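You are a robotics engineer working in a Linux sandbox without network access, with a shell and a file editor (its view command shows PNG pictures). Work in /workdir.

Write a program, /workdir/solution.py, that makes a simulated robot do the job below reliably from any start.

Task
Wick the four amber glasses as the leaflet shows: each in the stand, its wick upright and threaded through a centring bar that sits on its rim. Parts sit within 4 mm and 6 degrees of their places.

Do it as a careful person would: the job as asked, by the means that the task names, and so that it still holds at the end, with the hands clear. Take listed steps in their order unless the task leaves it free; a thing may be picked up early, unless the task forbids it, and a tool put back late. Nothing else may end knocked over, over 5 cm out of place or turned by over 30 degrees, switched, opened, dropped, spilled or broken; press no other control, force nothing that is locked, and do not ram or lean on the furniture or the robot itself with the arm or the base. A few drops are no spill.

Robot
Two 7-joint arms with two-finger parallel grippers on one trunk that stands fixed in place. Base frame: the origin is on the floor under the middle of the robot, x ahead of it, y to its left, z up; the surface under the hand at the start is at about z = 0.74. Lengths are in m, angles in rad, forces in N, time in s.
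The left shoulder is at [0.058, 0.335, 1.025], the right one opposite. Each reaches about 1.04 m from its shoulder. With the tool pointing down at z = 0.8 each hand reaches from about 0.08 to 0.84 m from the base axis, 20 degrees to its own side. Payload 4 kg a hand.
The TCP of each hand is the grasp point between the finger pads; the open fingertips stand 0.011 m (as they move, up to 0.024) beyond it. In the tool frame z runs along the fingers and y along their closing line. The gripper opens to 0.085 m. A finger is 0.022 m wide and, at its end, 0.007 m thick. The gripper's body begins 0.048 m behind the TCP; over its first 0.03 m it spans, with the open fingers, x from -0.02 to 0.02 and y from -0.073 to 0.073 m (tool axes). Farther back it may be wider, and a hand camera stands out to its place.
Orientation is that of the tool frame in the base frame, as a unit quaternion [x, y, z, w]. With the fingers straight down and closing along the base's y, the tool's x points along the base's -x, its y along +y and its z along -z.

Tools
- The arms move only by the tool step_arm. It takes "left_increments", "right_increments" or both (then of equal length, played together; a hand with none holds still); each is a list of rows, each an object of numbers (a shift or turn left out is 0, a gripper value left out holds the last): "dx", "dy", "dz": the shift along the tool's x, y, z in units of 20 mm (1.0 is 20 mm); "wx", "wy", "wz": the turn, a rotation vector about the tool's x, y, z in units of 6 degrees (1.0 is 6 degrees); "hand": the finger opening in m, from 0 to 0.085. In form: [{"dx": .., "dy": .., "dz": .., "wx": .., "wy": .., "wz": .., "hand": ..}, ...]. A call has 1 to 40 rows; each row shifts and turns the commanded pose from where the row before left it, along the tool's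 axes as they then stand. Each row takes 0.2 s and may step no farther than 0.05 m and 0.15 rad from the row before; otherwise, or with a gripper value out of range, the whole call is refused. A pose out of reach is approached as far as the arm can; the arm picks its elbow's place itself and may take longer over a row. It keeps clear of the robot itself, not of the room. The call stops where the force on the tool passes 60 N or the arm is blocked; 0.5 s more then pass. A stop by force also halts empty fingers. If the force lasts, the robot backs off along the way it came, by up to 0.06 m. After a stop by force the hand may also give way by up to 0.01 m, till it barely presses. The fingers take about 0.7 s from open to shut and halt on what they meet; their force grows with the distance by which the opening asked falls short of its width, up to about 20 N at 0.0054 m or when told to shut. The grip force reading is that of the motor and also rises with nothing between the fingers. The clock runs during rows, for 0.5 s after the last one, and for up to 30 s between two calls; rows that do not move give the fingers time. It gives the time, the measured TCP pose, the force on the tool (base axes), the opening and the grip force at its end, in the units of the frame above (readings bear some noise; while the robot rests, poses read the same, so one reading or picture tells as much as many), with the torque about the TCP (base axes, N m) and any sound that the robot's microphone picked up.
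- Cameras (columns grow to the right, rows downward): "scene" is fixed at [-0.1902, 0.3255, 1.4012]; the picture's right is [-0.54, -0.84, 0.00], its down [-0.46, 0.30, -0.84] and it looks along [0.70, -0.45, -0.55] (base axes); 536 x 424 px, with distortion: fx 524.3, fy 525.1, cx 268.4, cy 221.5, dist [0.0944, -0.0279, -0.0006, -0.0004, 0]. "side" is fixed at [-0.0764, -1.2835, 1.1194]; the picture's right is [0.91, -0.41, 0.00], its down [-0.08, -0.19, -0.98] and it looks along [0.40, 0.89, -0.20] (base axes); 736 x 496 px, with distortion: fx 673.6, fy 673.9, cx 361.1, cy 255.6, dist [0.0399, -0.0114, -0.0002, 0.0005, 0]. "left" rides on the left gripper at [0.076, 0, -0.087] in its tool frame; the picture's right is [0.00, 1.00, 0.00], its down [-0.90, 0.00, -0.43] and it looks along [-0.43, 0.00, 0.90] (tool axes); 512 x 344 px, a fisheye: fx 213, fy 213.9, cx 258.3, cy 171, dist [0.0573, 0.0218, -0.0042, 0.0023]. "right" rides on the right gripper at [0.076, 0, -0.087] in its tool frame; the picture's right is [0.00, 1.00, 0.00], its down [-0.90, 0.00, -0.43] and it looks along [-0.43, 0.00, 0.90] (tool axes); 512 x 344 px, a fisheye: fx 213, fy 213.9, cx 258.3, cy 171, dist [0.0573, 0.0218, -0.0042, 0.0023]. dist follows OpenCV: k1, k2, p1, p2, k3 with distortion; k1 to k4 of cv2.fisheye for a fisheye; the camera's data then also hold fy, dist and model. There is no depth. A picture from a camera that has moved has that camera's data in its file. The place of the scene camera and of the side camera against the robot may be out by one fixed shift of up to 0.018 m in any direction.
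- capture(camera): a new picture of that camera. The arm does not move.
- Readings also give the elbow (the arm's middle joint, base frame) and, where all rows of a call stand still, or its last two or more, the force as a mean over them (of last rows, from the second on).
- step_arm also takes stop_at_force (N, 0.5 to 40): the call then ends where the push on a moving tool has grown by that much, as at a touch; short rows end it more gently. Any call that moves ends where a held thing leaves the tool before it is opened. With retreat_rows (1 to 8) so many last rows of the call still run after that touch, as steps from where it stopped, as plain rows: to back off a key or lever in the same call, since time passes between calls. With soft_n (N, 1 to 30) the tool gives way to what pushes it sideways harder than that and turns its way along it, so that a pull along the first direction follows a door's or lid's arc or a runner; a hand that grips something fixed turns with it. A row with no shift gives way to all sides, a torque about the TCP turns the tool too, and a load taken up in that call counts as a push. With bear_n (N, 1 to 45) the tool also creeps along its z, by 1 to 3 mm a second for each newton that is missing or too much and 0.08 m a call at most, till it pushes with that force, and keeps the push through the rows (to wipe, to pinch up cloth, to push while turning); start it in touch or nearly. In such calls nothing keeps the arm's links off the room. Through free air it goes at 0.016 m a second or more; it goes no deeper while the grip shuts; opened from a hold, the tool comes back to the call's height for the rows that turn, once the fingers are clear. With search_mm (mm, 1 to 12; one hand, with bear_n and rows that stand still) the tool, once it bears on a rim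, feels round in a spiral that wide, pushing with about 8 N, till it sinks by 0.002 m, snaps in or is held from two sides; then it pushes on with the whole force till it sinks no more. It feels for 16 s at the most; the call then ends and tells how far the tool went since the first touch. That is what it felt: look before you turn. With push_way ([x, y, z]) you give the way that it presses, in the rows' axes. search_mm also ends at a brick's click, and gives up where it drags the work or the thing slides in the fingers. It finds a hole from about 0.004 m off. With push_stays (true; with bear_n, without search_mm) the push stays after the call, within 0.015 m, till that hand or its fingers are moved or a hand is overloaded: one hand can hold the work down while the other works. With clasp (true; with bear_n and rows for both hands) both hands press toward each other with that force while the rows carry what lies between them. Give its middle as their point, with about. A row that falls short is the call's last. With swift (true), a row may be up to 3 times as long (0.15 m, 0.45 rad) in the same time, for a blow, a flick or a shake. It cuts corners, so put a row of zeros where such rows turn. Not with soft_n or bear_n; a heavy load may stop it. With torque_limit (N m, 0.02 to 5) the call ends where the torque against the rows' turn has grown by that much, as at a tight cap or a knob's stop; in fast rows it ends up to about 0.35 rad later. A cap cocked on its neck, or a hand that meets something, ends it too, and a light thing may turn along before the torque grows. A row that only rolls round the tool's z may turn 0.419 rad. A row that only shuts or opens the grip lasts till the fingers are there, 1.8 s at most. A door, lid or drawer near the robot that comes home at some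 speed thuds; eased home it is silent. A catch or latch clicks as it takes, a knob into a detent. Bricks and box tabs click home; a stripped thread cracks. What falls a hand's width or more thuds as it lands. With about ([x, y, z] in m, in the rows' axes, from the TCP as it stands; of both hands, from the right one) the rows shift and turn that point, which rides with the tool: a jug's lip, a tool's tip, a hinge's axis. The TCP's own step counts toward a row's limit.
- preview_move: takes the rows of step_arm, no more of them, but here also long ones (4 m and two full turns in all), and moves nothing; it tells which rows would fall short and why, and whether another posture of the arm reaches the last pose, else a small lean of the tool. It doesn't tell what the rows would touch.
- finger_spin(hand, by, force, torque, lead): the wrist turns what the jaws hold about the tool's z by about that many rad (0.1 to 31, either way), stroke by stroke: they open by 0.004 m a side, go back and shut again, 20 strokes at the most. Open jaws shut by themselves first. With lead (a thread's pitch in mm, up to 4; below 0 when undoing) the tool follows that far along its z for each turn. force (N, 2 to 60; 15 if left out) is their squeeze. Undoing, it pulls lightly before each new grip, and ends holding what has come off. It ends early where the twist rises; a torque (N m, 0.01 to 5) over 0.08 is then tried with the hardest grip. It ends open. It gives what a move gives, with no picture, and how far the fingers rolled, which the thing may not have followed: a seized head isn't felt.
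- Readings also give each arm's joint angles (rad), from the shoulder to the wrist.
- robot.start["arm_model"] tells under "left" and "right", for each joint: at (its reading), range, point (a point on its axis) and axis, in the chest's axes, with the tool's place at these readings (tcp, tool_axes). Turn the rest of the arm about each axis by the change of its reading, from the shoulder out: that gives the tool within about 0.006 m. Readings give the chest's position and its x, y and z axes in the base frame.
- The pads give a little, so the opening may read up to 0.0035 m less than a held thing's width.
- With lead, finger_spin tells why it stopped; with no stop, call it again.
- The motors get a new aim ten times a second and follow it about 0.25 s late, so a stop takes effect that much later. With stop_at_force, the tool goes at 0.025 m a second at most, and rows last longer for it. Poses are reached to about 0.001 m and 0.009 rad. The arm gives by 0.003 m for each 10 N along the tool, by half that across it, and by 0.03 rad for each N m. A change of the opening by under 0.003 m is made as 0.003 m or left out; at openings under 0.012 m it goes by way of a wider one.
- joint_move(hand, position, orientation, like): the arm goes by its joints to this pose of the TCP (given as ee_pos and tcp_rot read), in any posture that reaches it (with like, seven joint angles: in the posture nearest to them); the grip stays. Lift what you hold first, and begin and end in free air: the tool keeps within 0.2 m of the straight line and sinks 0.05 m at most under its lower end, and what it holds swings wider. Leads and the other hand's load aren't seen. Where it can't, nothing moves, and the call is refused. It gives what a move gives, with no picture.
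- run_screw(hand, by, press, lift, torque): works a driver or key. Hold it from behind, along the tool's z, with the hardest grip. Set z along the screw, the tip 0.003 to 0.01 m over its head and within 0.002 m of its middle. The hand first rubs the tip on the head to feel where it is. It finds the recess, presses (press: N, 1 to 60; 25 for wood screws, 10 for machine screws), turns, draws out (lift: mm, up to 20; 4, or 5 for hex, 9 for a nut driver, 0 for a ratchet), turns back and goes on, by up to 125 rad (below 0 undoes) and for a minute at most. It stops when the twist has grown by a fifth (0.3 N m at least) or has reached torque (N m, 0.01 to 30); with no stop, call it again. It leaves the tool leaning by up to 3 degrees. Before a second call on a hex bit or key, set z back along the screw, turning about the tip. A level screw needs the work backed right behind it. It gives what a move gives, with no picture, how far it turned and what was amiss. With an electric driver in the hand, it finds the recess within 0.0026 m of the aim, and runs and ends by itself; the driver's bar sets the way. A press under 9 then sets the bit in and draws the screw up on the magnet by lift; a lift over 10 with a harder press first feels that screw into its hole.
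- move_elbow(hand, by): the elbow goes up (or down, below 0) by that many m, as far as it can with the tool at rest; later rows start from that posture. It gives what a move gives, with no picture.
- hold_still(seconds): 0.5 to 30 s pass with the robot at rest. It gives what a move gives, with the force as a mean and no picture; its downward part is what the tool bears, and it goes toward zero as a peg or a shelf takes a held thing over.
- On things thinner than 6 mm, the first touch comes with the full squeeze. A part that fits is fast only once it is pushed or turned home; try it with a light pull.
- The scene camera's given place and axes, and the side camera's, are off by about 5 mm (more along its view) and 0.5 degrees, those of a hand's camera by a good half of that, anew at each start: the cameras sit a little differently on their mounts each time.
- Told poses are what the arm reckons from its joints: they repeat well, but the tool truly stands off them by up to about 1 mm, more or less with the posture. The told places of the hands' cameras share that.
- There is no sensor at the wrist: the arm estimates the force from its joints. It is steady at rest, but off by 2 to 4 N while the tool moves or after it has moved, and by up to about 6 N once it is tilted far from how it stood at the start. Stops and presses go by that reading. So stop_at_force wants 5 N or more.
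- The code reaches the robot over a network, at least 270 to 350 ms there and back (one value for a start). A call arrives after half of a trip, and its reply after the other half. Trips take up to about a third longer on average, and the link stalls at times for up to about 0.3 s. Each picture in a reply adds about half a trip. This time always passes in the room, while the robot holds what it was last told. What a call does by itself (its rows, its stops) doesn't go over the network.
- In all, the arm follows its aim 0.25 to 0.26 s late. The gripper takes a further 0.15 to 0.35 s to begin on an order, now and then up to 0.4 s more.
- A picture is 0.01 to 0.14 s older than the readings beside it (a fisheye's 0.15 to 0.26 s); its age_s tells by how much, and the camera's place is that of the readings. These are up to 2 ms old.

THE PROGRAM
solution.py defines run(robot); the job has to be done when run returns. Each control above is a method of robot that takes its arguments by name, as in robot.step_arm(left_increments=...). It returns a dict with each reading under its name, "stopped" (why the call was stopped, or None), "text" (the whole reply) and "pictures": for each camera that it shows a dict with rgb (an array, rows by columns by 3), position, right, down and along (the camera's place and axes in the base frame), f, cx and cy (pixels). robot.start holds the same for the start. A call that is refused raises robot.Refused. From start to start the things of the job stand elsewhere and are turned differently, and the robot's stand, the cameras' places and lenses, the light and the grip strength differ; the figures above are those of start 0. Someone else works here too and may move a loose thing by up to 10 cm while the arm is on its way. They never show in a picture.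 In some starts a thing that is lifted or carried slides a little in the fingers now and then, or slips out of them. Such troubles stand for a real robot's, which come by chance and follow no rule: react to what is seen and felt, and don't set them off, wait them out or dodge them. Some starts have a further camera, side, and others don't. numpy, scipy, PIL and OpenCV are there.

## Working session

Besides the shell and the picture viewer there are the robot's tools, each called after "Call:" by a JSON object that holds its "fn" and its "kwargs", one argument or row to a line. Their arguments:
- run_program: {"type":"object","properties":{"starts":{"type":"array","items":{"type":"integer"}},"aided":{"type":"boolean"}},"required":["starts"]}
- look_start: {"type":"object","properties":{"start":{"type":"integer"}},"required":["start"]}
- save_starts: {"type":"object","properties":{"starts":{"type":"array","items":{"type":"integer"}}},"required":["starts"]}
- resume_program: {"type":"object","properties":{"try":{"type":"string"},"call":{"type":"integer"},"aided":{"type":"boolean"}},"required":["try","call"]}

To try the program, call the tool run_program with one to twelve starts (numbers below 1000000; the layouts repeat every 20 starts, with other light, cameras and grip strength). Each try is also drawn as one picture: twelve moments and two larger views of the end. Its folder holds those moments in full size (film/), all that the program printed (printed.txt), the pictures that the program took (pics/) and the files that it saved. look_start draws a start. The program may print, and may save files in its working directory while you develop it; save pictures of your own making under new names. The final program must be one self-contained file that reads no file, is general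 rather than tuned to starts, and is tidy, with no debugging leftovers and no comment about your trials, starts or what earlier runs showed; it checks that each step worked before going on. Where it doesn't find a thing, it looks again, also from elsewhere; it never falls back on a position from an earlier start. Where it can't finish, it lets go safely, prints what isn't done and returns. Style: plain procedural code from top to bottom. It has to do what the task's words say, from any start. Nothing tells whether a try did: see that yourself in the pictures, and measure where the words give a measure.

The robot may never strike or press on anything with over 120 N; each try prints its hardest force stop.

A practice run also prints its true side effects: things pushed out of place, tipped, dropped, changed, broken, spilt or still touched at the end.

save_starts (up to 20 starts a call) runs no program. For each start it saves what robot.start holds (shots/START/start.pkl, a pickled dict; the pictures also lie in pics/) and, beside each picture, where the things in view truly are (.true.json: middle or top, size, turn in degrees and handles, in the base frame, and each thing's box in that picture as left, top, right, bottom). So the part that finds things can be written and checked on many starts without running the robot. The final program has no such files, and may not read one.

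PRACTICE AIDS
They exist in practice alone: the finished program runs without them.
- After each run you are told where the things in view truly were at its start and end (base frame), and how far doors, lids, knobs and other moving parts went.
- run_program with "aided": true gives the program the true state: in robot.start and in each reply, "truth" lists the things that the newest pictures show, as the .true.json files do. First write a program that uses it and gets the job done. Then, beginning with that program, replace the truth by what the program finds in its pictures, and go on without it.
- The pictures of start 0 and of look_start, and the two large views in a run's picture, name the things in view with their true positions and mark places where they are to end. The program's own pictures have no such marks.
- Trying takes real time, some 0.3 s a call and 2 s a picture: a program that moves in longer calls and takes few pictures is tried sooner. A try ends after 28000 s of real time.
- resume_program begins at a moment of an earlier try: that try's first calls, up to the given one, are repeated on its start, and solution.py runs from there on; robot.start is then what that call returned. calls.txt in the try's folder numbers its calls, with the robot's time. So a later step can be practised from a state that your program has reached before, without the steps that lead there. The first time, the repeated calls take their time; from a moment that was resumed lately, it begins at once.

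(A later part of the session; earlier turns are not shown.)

View /workdir/runs/032_start271/film.png

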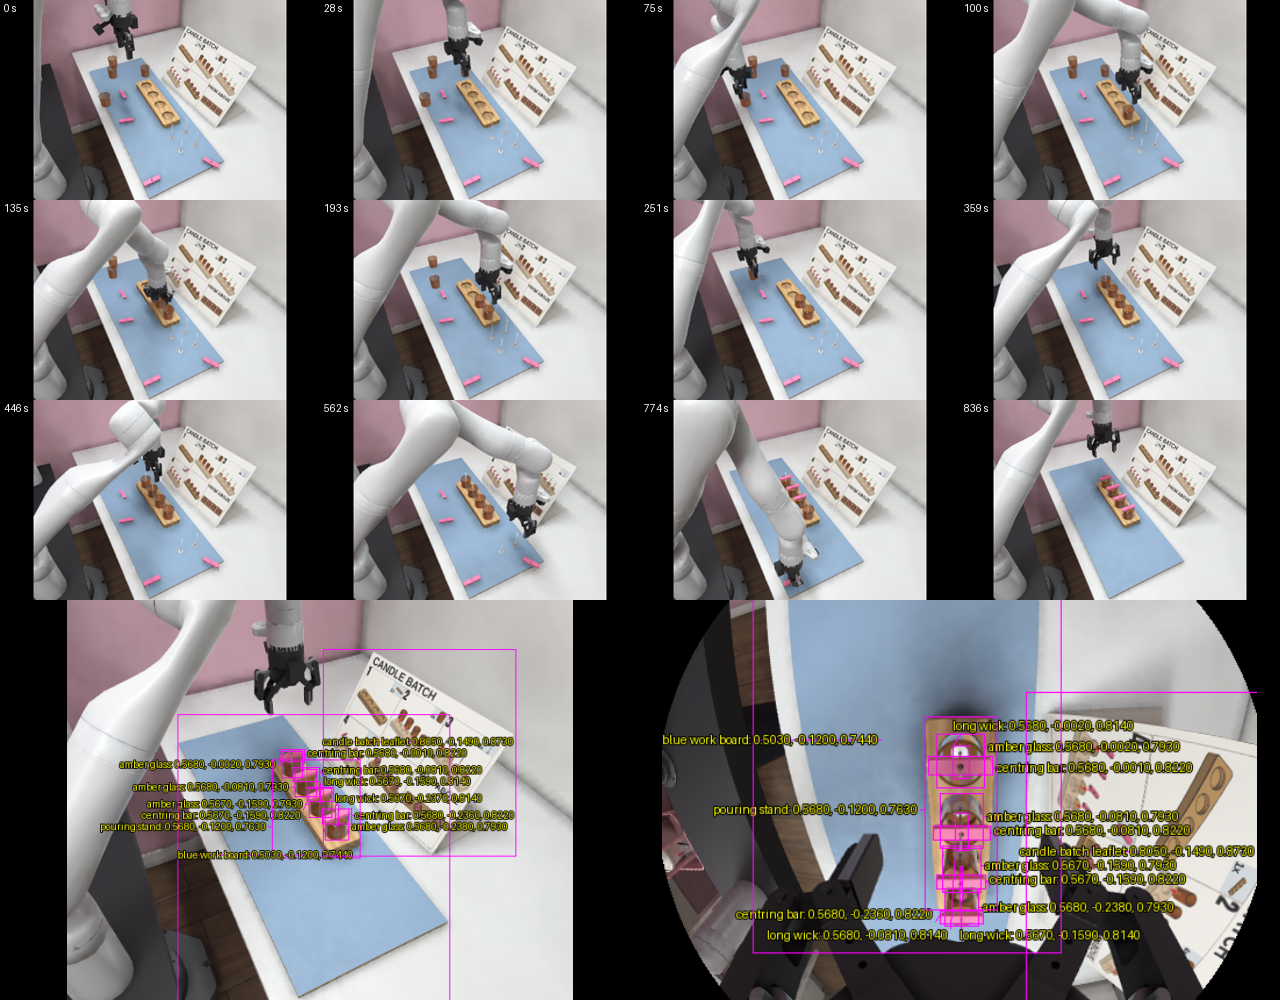

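```bash
cd /workdir; cp solution.py dev/final_v28.py; ls runs/032_start271 runs/032_start271/film; sed -n 60,502p solution.py
```

```text
runs/032_start271:
calls.txt
film
film.png
pics
printed.txt
solution.py

runs/032_start271/film:
00_0s.png
01_28s.png
02_75s.png
03_100s.png
04_135s.png
05_193s.png
06_251s.png
07_359s.png
08_446s.png
09_562s.png
10_774s.png
11_836s.png
    """Points of a pose's own frame, in the frame that the pose is given in."""
    return np.asarray(points, float) @ pose[:3, :3].T + pose[:3, 3]


def apart(pose, other):
    return norm((pose - other)[:3, 3])


def tilt(pose):
    return np.degrees(np.arccos(np.clip(pose[2, 2], -1, 1)))


def heading(pose):
    return np.degrees(np.arctan2(pose[1, 0], pose[0, 0]))


def levelled(pose):
    """A pose with whichever of its axes is within a few degrees of the vertical made truly so."""
    axis = pose[:3, np.argmax(np.abs(pose[2, :3]))]
    error = np.cross(axis, (0, 0, np.sign(axis[2])))
    return frame(pose[:3, 3], turn(error) @ pose[:3, :3]) if norm(error) < 0.065 else pose


def ramp(values, low, high):
    """0 at low, 1 at high and even in between."""
    return np.clip((values - low) / (high - low), 0, 1)


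def grid(low, high, step, z):
    x, y = np.meshgrid(np.arange(low[0], high[0], step), np.arange(low[1], high[1], step), indexing="ij")
    return np.dstack([x, y, np.full_like(x, z)])


def circle(radius, centre=(0, 0, 0), count=48):
    angles = (np.arange(count) + 0.5) * 2 * np.pi / count
    return np.column_stack([np.cos(angles), np.sin(angles), 0 * angles]) * radius + centre


def footprint(kind, z, grow=0.0):
    """Corner points of a thing's level section, grown on all sides."""
    length, width, _, corner = SIZE[kind]
    corner = max(corner + grow, 0.001)
    points = circle(corner, (0, 0, z), 32)
    points[:, :2] += np.sign(points[:, :2]) * (np.array([length, width]) / 2 + grow - corner)
    return points


def spread(corners, count):
    """Evenly spaced points round a closed polygon, and its directions there."""
    sides = np.roll(corners, -1, axis=0) - corners
    lengths = norm(sides, axis=1)
    at = (np.arange(count) + 0.5) / count * lengths.sum()
    side = np.searchsorted(np.cumsum(lengths), at)
    ways = sides[side] / lengths[side, None]
    return corners[side] + ways * (at - (np.cumsum(lengths) - lengths)[side])[:, None], ways


def surface(kind):
    """Points on a thing's skin."""
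    height = SIZE[kind][2]
    if kind == "wick":
        return np.vstack([np.linspace((0, 0, -height / 2), (0, 0, height / 2), 18), circle(0.01, (0, 0, -0.042), 12)])
    if kind == "stand":
        sections = [footprint(kind, -height / 2), footprint(kind, height / 2), footprint(kind, height / 2, -0.02)]
        return np.vstack([spread(section, 80)[0] for section in sections])
    rings = [spread(footprint(kind, z), 28)[0] for z in np.linspace(-0.5, 0.5, 2 + int(height / 0.02)) * height]
    return np.vstack(rings + [circle(LIP, (0, 0, height / 2), 28)] * (kind == "glass"))


def skin_of(thing):
    return carry(thing["pose"], surface(thing["kind"]))


def gap(kind, pose, points):
    """Distance of points from a thing, below zero inside it."""
    length, width, height, corner = SIZE[kind]
    local = np.abs(carry(inv(pose), points)) - (length / 2 - corner, width / 2 - corner, height / 2)
    around = norm(np.maximum(local[..., :2], 0), axis=-1) + np.minimum(local[..., :2].max(-1), 0) - corner
    above = local[..., 2]
    return np.hypot(np.maximum(around, 0), np.maximum(above, 0)) + np.minimum(np.maximum(around, above), 0)


def height_over(things, points):
    """Height of points over the table, or over the board or the stand with its pockets among these things."""
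    floor = np.full(points.shape[:-1], TABLE)
    for thing in things:
        if thing["kind"] not in PARTS:
            local = carry(inv(thing["pose"]), points) * (1, 1, 0)
            top = thing["pose"][2, 3] + SIZE[thing["kind"]][2] / 2
            if thing["kind"] == "stand":
                top = top - 0.012 * (norm(local[..., None, :2] - [(x, 0) for x in POCKETS], axis=-1).min(-1) < 0.028)
            floor = np.maximum(floor, top * (gap(thing["kind"], np.eye(4), local) < 0.001))
    return points[..., 2] - floor


# Pictures

def pixels(view, points):
    """Fisheye pixels of points given in the camera's frame."""
    off = np.hypot(points[..., 0], points[..., 1]) + 1e-12
    angle = np.arctan2(off, points[..., 2])
    scale = angle * np.polyval(view["lens"], angle ** 2) / off
    return view["middle"] + view["focal"] * points[..., :2] * scale[..., None]


def project(view, points):
    return pixels(view, carry(inv(view["pose"]), points))


def sample(image, uv, smooth=cv2.INTER_LINEAR):
    flat = np.asarray(uv, np.float32).reshape(-1, uv.shape[-2], 2)
    return cv2.remap(image, flat, None, smooth).reshape(uv.shape[:-1] + image.shape[2:])


def make_view(picture, mount):
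    """A picture with colours relative to the blue board's, and how far each pixel's sight is clear:
    not at all where the black fingers and the lens's black corners are."""
    axes = np.column_stack([picture[key] for key in ("right", "down", "along")])
    view = {"pose": frame(picture["position"], Rotation.from_matrix(axes).as_matrix()) @ mount,
            "focal": np.array([picture["f"], picture["fy"]]), "middle": np.array([picture["cx"], picture["cy"]]),
            "lens": np.r_[picture["dist"][::-1], 1]}
    rgb = cv2.GaussianBlur(picture["rgb"].astype(np.float32), (0, 0), 0.6)
    ground = sample(rgb, project(view, grid((0.25, -0.6), (0.65, 0.3), 0.01, TABLE))).reshape(-1, 3) + 1
    ground = ground[ground.min(1) >= 0.45 * np.percentile(ground.min(1), 95)]
    blueness = ground[:, 2] / ground[:, 0]
    view["colour"] = rgb / np.median(ground[blueness >= np.percentile(blueness, 65)], axis=0)
    black = cv2.circle(np.ones(rgb.shape[:2], np.uint8), view["middle"].astype(int), int(0.47 * rgb.shape[1]), 0, -1)
    for limb in picture["limbs"]:
        cv2.fillConvexPoly(black, cv2.convexHull(project(view, limb).astype(np.int32)), 1)
    black = cv2.dilate(black, np.ones((15, 15))) * (view["colour"].max(2) < 0.42)
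    view["clear"] = 1 - cv2.dilate(cv2.erode(black, np.ones((9, 9))), np.ones((13, 13))).astype(np.float32)
    view["evidence"] = evidence(view["colour"])
    return view


def without(view, things):
    """The view with what lies behind these things masked out."""
    clear = view["clear"].copy()
    for thing in things:
        hull = cv2.convexHull(project(view, skin_of(thing)).astype(np.int32))
        screen = cv2.fillConvexPoly(np.ones_like(clear), hull, apart(thing["pose"], view["pose"]))
        clear = np.minimum(clear, cv2.erode(screen, np.ones((5, 5))))
    return dict(view, clear=clear)


def paleness(colour):
    """1 for the wick's white and anything bluer, 0 for wood and amber."""
    return ramp((colour[..., 0] - colour[..., 2]) / (colour[..., 0] + colour[..., 2] + 0.01), 0.46, 0.36)


def evidence(colour):
    """For each kind of thing, how much each pixel looks like it, from 0 to 1."""
    red, green, blue = cv2.split(colour / (colour.sum(2, keepdims=True) + 0.2))
    board = ramp(np.abs(red - blue) + np.abs(green - blue), 0.09, 0.05)
    pink = ramp(red + blue - 2 * green, 0.07, 0.15) * ramp(red - green, 0.05, 0.1) * ramp(blue - green, -0.02, 0.0)
    brown = ramp(red - green, 0.045, 0.08) * ramp(colour[..., 1], 0.95, 0.8) * (1 - pink)
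    warmth, light = ((layer - cv2.medianBlur(np.clip(layer, 0, 255).astype(np.uint8), 27)).astype(np.float32)
                     for layer in (60 + 400 * (red - blue), 100 * colour[..., 1]))
    off_board = 1 - cv2.dilate(board, np.ones((9, 9)))
    thin = np.maximum(ramp(np.abs(warmth), 5, 12), ramp(np.abs(light), 6, 16) * off_board)
    return {"board": board,
            "stand": ramp(red - blue, 0.09, 0.16) * ramp(green - blue, 0.04, 0.08),
            "glass": brown * ramp(red * blue / (green ** 2 + 1e-6), 0.95, 1.01),
            "wick": thin * paleness(colour),
            "bar": pink}


def contrast(cue, inner, outer):
    """How clearly two colours differ in the way that the cue names; 1 is plain to see."""
    if cue == "any":
        return 5 * norm(inner - outer, axis=-1)
    if cue in ("amber", "hollow"):
        inner, outer = (12 * (c[..., 0] - c[..., 2]) / (c[..., 0] + c[..., 2] + 0.1) - 1.2 * c.sum(-1)
                        for c in (inner, outer))
        return inner - outer if cue == "amber" else outer - inner
    weights = {"warm": (4, 0, -4), "dark": (-3, -3, -3), "pink": (3.5, -7, 3.5), "blue": (-6, -1, 3)}
    return (inner - outer) @ weights[cue]


# Fitting a thing's edges to pictures

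def line(points, cue, width=0.0):
    """A mark to look for: an edge through these points or, given a width, a stripe."""
    ways = np.gradient(points, axis=0)
    return points, ways / norm(ways, axis=1)[:, None], points.mean(0), cue, width


def outline(sections, eye, cue, count):
    """The mark that the outline of a convex body makes as seen from the eye."""
    body = np.vstack(sections)
    rays = body - eye
    axes = np.linalg.svd(rays.mean(0)[None])[2]
    flat = rays @ axes[1:].T / np.abs(rays @ axes[0])[:, None]
    hull = cv2.convexHull((flat * 1000).astype(np.float32), returnPoints=False)[:, 0]
    return *spread(body[hull], count), body.mean(0), cue, 0.0


def marks(kind, eye):
    """The marks that a thing shows to an eye, all in the thing's own frame."""
    if kind == "board":
        return [(*spread(footprint(kind, 0.0045), 160), np.zeros(3), "blue", 0.0)]
    if kind == "stand":
        pockets = [line(circle(0.026, (x, 0, 0.012)), "dark") for x in POCKETS]
        return [outline([footprint(kind, z, -0.0004) for z in (-0.014, 0.014)], eye, "warm", 200)] + pockets
    if kind == "glass":
        rim, lip, foot = circle(0.0258, (0, 0, 0.0273)), circle(LIP, (0, 0, 0.0273)), circle(0.0234, (0, 0, -0.0275))
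        if eye[2] > 0.5 * norm(eye):
            return [line(rim, "amber"), line(lip, "hollow"), outline([rim, foot], eye, "any", 40)]
        return [outline([rim, foot], eye, "amber", 100)]
    if kind == "bar":
        slab = outline([footprint(kind, z, -0.00015) for z in (-0.002, 0.0068)], eye, "pink", 70)
        hole = circle(0.0022, (0, 0, 0.007), 20) if eye[2] > 0 else circle(0.0052, (0, 0, -0.002), 20)
        return [slab, line(hole, "dark")] if abs(eye[2]) > 0.3 * norm(eye) else [slab]
    rod = line(np.linspace((0, 0, -0.03), (0, 0, 0.041), 30), "any", 0.003)
    return [rod, line(circle(0.01, (0, 0, -0.042), 24), "any")]


def trace(view, seen, mark, reach):
    """Seek a mark up to reach pixels to both sides of where the pose seen by the camera puts it.

    Gives its points and for each the pixel found, the way across the edge, its strength and whether it is in sight.
    """
    points, ways, inside, cue, width = mark
    placed = carry(seen, points)
    uv = pixels(view, placed)
    across = (pixels(view, carry(seen, points + 1e-4 * ways)) - uv)[:, ::-1] * (1, -1)
    across /= norm(across, axis=1)[:, None] + 1e-12
    across[np.sum(across * (uv - pixels(view, carry(seen, inside))), axis=1) < 0] *= -1
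    steps = np.arange(-reach, reach + 0.01, 0.25)

    def colours(shift):
        spots = uv[:, None] + across[:, None] * (steps[:, None] + np.reshape(shift, (-1, 1, 1)))
        return sample(view["colour"], spots, cv2.INTER_CUBIC)

    if width:
        half = np.maximum(0.5 * width * view["focal"][0] / norm(placed, axis=1), 0.7)
        core = (colours(-0.4 * half) + colours(0.4 * half)) / 2
        left, right = core - colours(-half - 1), core - colours(half + 1)
        answer = 5 * np.minimum(norm(left, axis=-1), norm(right, axis=-1)) * (np.sum(left * right, axis=-1) > 0)
        answer *= paleness(core)
    else:
        answer = contrast(cue, colours(-0.8), colours(0.8))
    best = np.argmax(answer * (1 - 0.3 * (steps / reach) ** 2), axis=1)
    inner = np.clip(best, 1, len(steps) - 2)
    before, peak, after = (answer[np.arange(len(uv)), inner + k] for k in (-1, 0, 1))
    fraction = np.clip(0.5 * (before - after) / np.minimum(before - 2 * peak + after, -1e-6), -1, 1)
    found = uv + across * (steps[inner] + 0.25 * fraction)[:, None]
    sight = np.minimum(sample(view["clear"], uv, cv2.INTER_NEAREST), sample(view["clear"], found, cv2.INTER_NEAREST))
    clear = sight > norm(placed, axis=1)
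    return points, found, across, np.clip(peak - 0.15, 0, 1) * (best == inner) * clear, clear


def fit(kind, views, guess, slack, reaches=REACHES):
    """Refine a pose until the thing's marks lie on the pictures' edges.

    slack is how far the guess may be out: three shifts and three turns in the thing's frame, and
    perhaps six more for the camera's mount. Gives the pose, the share of marks met and the mount.
    """
    slack = np.r_[slack, np.zeros(12 - len(slack))]
    free, change = np.flatnonzero(slack), np.zeros(12)

    def seen(change):
        mount, pose = nudge(change[6:]), guess @ nudge(change[:6])
        return [inv(view["pose"] @ mount) @ pose for view in views]

    def misses(change):
        return np.concatenate([np.sum((pixels(view, carry(pose, points)) - found) * across, axis=1)
                               for view, pose, (points, found, across, _, _) in zip(views, seen(change), traces)])

    for reach in reaches:
        traces = []
        for view, pose in zip(views, seen(change)):
            traced = [trace(view, pose, mark, reach) for mark in marks(kind, inv(pose)[:3, 3])]
            traces.append([np.concatenate(column) for column in zip(*traced)])
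        strength, clear = (np.concatenate([traced[k] for traced in traces]) for k in (3, 4))
        miss = misses(change)
        slope = np.column_stack([(misses(change + 1e-5 * np.eye(12)[k]) - miss) / 1e-5 for k in free])
        step = np.zeros(len(free))
        for _ in range(6):
            weight = strength / (1 + ((miss + slope @ step) / (0.3 * reach)) ** 2) ** 2
            step = -np.linalg.solve(slope.T * weight @ slope + np.diag(slack[free] ** -2.0),
                                    slope.T @ (weight * miss) + change[free] / slack[free] ** 2)
        change[free] += step
    met = strength @ np.exp(-((miss + slope @ step) / 0.8) ** 2) / max(clear.sum(), 0.4 * len(clear) / len(views))
    return guess @ nudge(change[:6]), met, nudge(change[6:])


# Finding things

def rests(kind, floor, leans=()):
    """Rough poses, with the foot over the origin, in which a thing may rest on a floor; a wick at these leans."""
    middle = frame((0, 0, SIZE[kind][2] / 2))
    if kind == "wick":
        poses = [spin(y=lean, z=way) @ middle
                 for lean in leans for way in np.arange(0, 360, 360 / (1 + 0.75 * lean))]
        return [raised(pose, floor - carry(pose, surface(kind))[:, 2].min()) for pose in poses]
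    return [raised(middle, floor) @ spin(z=way)
            for way in range(0, 180, {"board": 2, "stand": 3, "glass": 180, "bar": 10}[kind])]


def likelihood(kind, views, low, high, step, poses, others):
    """For each spot of a grid, how well the views' colours bear out the best of the poses, and which that is."""
    if kind == "wick":
        inside = np.linspace((0, 0, -0.042), (0, 0, 0.038), 14)
        outside = np.vstack([inside[3::2] + (0, side, 0) for side in (-0.007, 0.007)]
                            + [np.linspace((0, 0, 0.05), (0, 0, 0.065), 6)])
    else:
        heights = {"board": [0.004], "stand": [0.012], "glass": [-0.01, 0.012], "bar": [0.002]}[kind]
        margin = {"board": 0.012, "stand": 0.008, "glass": 0.011, "bar": 0.005}[kind]
        inside, outside = (np.vstack([spread(footprint(kind, z, grow), 32 // len(heights))[0] for z in heights])
                           for grow in (-margin, 1.3 * margin))
    points = np.vstack([inside, outside])
    weights = np.r_[np.full(len(inside), 1 / len(inside)), np.full(len(outside), -0.5 / len(outside))]
    border = int(max(np.abs(carry(pose, points)[:, :2]).max() for pose in poses) / step) + 2
    masks = [np.dstack([view["evidence"][kind], np.ones_like(view["clear"])]) * (view["clear"] == 1)[..., None]
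             for view in views]
    floor = -height_over(others, grid(low - border * step, high + border * step, step, 0))
    layers, best, which = {}, -1.0, 0
    for number, pose in enumerate(poses):
        score = 0.0
        for (x, y, z), weight in zip(carry(pose, points), weights):
            level = round(z / 0.002)
            if level not in layers:
                spots = grid(low - border * step, high + border * step, step, level * 0.002)
                total = sum(sample(mask, project(view, spots)) for view, mask in zip(views, masks))
                votes = total[..., 0] / np.maximum(total[..., 1], min(len(views), 1.5))
                layers[level] = votes * (spots[..., 2] > floor - 0.005)
            layer, row, column = layers[level], border + round(x / step), border + round(y / step)
            score = score + float(weight) * layer[row:row + len(layer) - 2 * border,
                                                  column:column + layer.shape[1] - 2 * border]
        best, which = np.maximum(best, score), np.where(score > best, number, which)
    return best, which


def bar_signs(views, pose):
    """A little extra match for a bar's pose if the lugs are pink and the top, where it shows, is plain."""
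    lugs = carry(pose, [(x, y, -0.0055) for x in (-0.018, 0.018) for y in (-0.003, 0.003)])
    top = carry(pose, [[(side * x, y, 0.007) for x in np.arange(0.003, 0.027, 0.0015)]
                       for side in (-1, 1) for y in (-0.0035, 0.0035)])
    pink, plain = [], []
    for view in views:
        eye = carry(inv(pose), view["pose"][:3, 3])
        light = sample(view["colour"], project(view, top)).sum(-1) + 0.01
        pink.append(sample(view["evidence"]["bar"], project(view, lugs)).mean())
        roughness = np.abs(np.diff(light, 2)).mean() / light.mean()
        plain.append((eye[2] > 0.7 * norm(eye)) * (1 - 2 * ramp(roughness, 0.02, 0.05)))
    return 0.15 * min(pink) + 0.08 * np.mean(plain)


def in_sight(view, kind, pose):
    """The share of a thing that a view shows."""
    points = carry(pose, surface(kind))
    sight = sample(view["clear"], project(view, points), cv2.INTER_NEAREST)
    return np.mean(sight > norm(points - view["pose"][:3, 3], axis=1))


def credit(kind, views, pose, others):
    """How far to believe a part's pose, from 0 to 1: it must not be sunk into what it lies on, a glass must be amber,
    unlike an empty pocket, and a lying wick must have two ends, unlike the edge of something long."""
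    skin = carry(pose, surface(kind))
    sound = ramp(np.percentile(height_over(others, skin), 5), -0.012, -0.003)
    if kind == "glass":
        amber = max(sample(view["evidence"][kind], project(view, skin)).mean() for view in views)
        return sound * ramp(amber, 0.15, 0.35)
    if kind == "bar" or tilt(pose) < 60:
        return sound
    beyond = carry(pose, [np.linspace((0, 0, 0.05), (0, 0, 0.07), 8) * end for end in (1, -1)])
    goes_on = [sample(view["evidence"][kind] * (view["clear"] == 1), project(view, beyond)) for view in views]
    return sound * ramp(np.mean(goes_on, axis=(0, 2)).max(), 0.7, 0.3)


def guesses(kind, rough):
    """Ways in which a part may truly lie about a rough pose, the most likely first."""
    if kind == "glass":
        leans = ((0, 360, 0), (25, 60, 0), (55, 30, 0), (55, 30, 0.012), (88, 30, 0), (180, 360, 0))
        return [frame(rough[:3, 3]) @ spin(y=lean, z=way) @ frame((0, 0, shift))
                for lean, step, shift in leans for way in range(0, 360, step)]
    if kind == "bar":
        slab = frame(carry(rough, (0, 0, 0.002))) @ spin(z=heading(rough))
        return [slab @ spin(x=roll, y=pitch) @ frame((0, 0, -0.002))
                for pitch in (0, 30, -30, 55, -55) for roll in (0, 180, 55, -55, 90, -90)]
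    poses = [rough] + [rough @ frame(shift) for shift in circle(0.006, count=6)]
    if tilt(rough) > 60:
        ends = (rough, rough @ spin(y=180), frame(rough[:3, 3]) @ spin(z=180) @ frame(axes=rough[:3, :3]))
        poses += [end @ frame((0, 0, shift)) for end in ends for shift in np.linspace(-0.024, 0.024, 7)]
    return poses


def settle(kind, views, rough, others):
    """The best pose of a thing near a rough one, whichever side it has up, and its match."""
    if kind in ("board", "stand"):
        return fit(kind, views, rough, (0.02, 0.02, 0, 0, 0, 0.05, 0, 0, 0.004), (10, 8, 6, 4, 3, 2, 1.5))[:2]
    views = sorted(views, key=lambda view: apart(view["pose"], rough) - 0.3 * in_sight(view, kind, rough))[:4]
    slack = {"glass": (0.01, 0.01, 0.01, 0.2, 0.2, 0), "wick": (0.005, 0.005, 0.002, 0.1, 0.1, 0),
             "bar": (0.01, 0.01, 0.01, 0.03, 0.15, 0.2)}[kind]
    fits = []
    for guess in guesses(kind, rough):
        near = kind == "wick" or (kind == "glass" and not fits)
        pose, match, _ = fit(kind, views, guess, slack, REACHES if near else (11, *REACHES))
        match *= credit(kind, views, pose, others)
        fits.append((match + (bar_signs(views, pose) if kind == "bar" else 0.1 * pose[2, 2]), match, pose))
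        if kind == "bar" and len(fits) == 6 and max(entry[1] for entry in fits) > 0.5:  # it lies level
            break
        if kind != "bar" and match > 0.5 and tilt(pose) < 5:  # it stands upright
            break
    _, match, pose = max(fits, key=lambda entry: entry[0])
    return pose, match


def likeliest(kind, sightings, most, others):
    """The best of some poses with their merits, at most so many, that lie neither in each other nor in other things."""
    kept = []
    for pose, merit in sorted(sightings, key=lambda sighting: -sighting[1]):
        bodies = [(kind, known) for known, _ in kept] + [(other["kind"], other["pose"]) for other in others]
        if merit > POSSIBLE and all(gap(body, at, pose[:3, 3]) > 0.003 * (body == kind) for body, at in bodies):
            kept.append((pose, merit))
    return kept[:most]


def find(kind, views, middle, half, poses, most, others=()):
    """Poses and merits of the things of a kind, at most so many, in a rectangle and clear of the other things."""
    step = {"board": 0.01, "stand": 0.005, "glass": 0.004, "bar": 0.003, "wick": 0.0015}[kind]
    low, high = np.subtract(middle[:2], half), np.add(middle[:2], half)
    score, which = likelihood(kind, views, low, high, step, poses, others)
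    centres = np.array(poses)[which, :3, 3]
    centres[..., :2] += low + step * np.dstack(np.indices(score.shape))
    for other in others:
        score[gap(other["kind"], other["pose"], centres) < 0] = 0
    found = []
    for _ in range(2 * most + (10 if kind == "wick" else 3)):
        peak = np.unravel_index(np.argmax(score), score.shape)
        if score[peak] < 0.3 or sum(merit > SURE for _, merit in found) == most:
            break
        rough = frame(centres[peak], poses[which[peak]][:3, :3])
        pose, match = settle(kind, views, rough, others)
        merit = (score[peak] + match) / 2
        score[gap(kind, rough, centres) < 0.005] = 0
        if merit > SURE:
            score[gap(kind, pose, centres) < 0.005] = 0
        found = likeliest(kind, found + [(pose, merit)], most, others)
    return found
```

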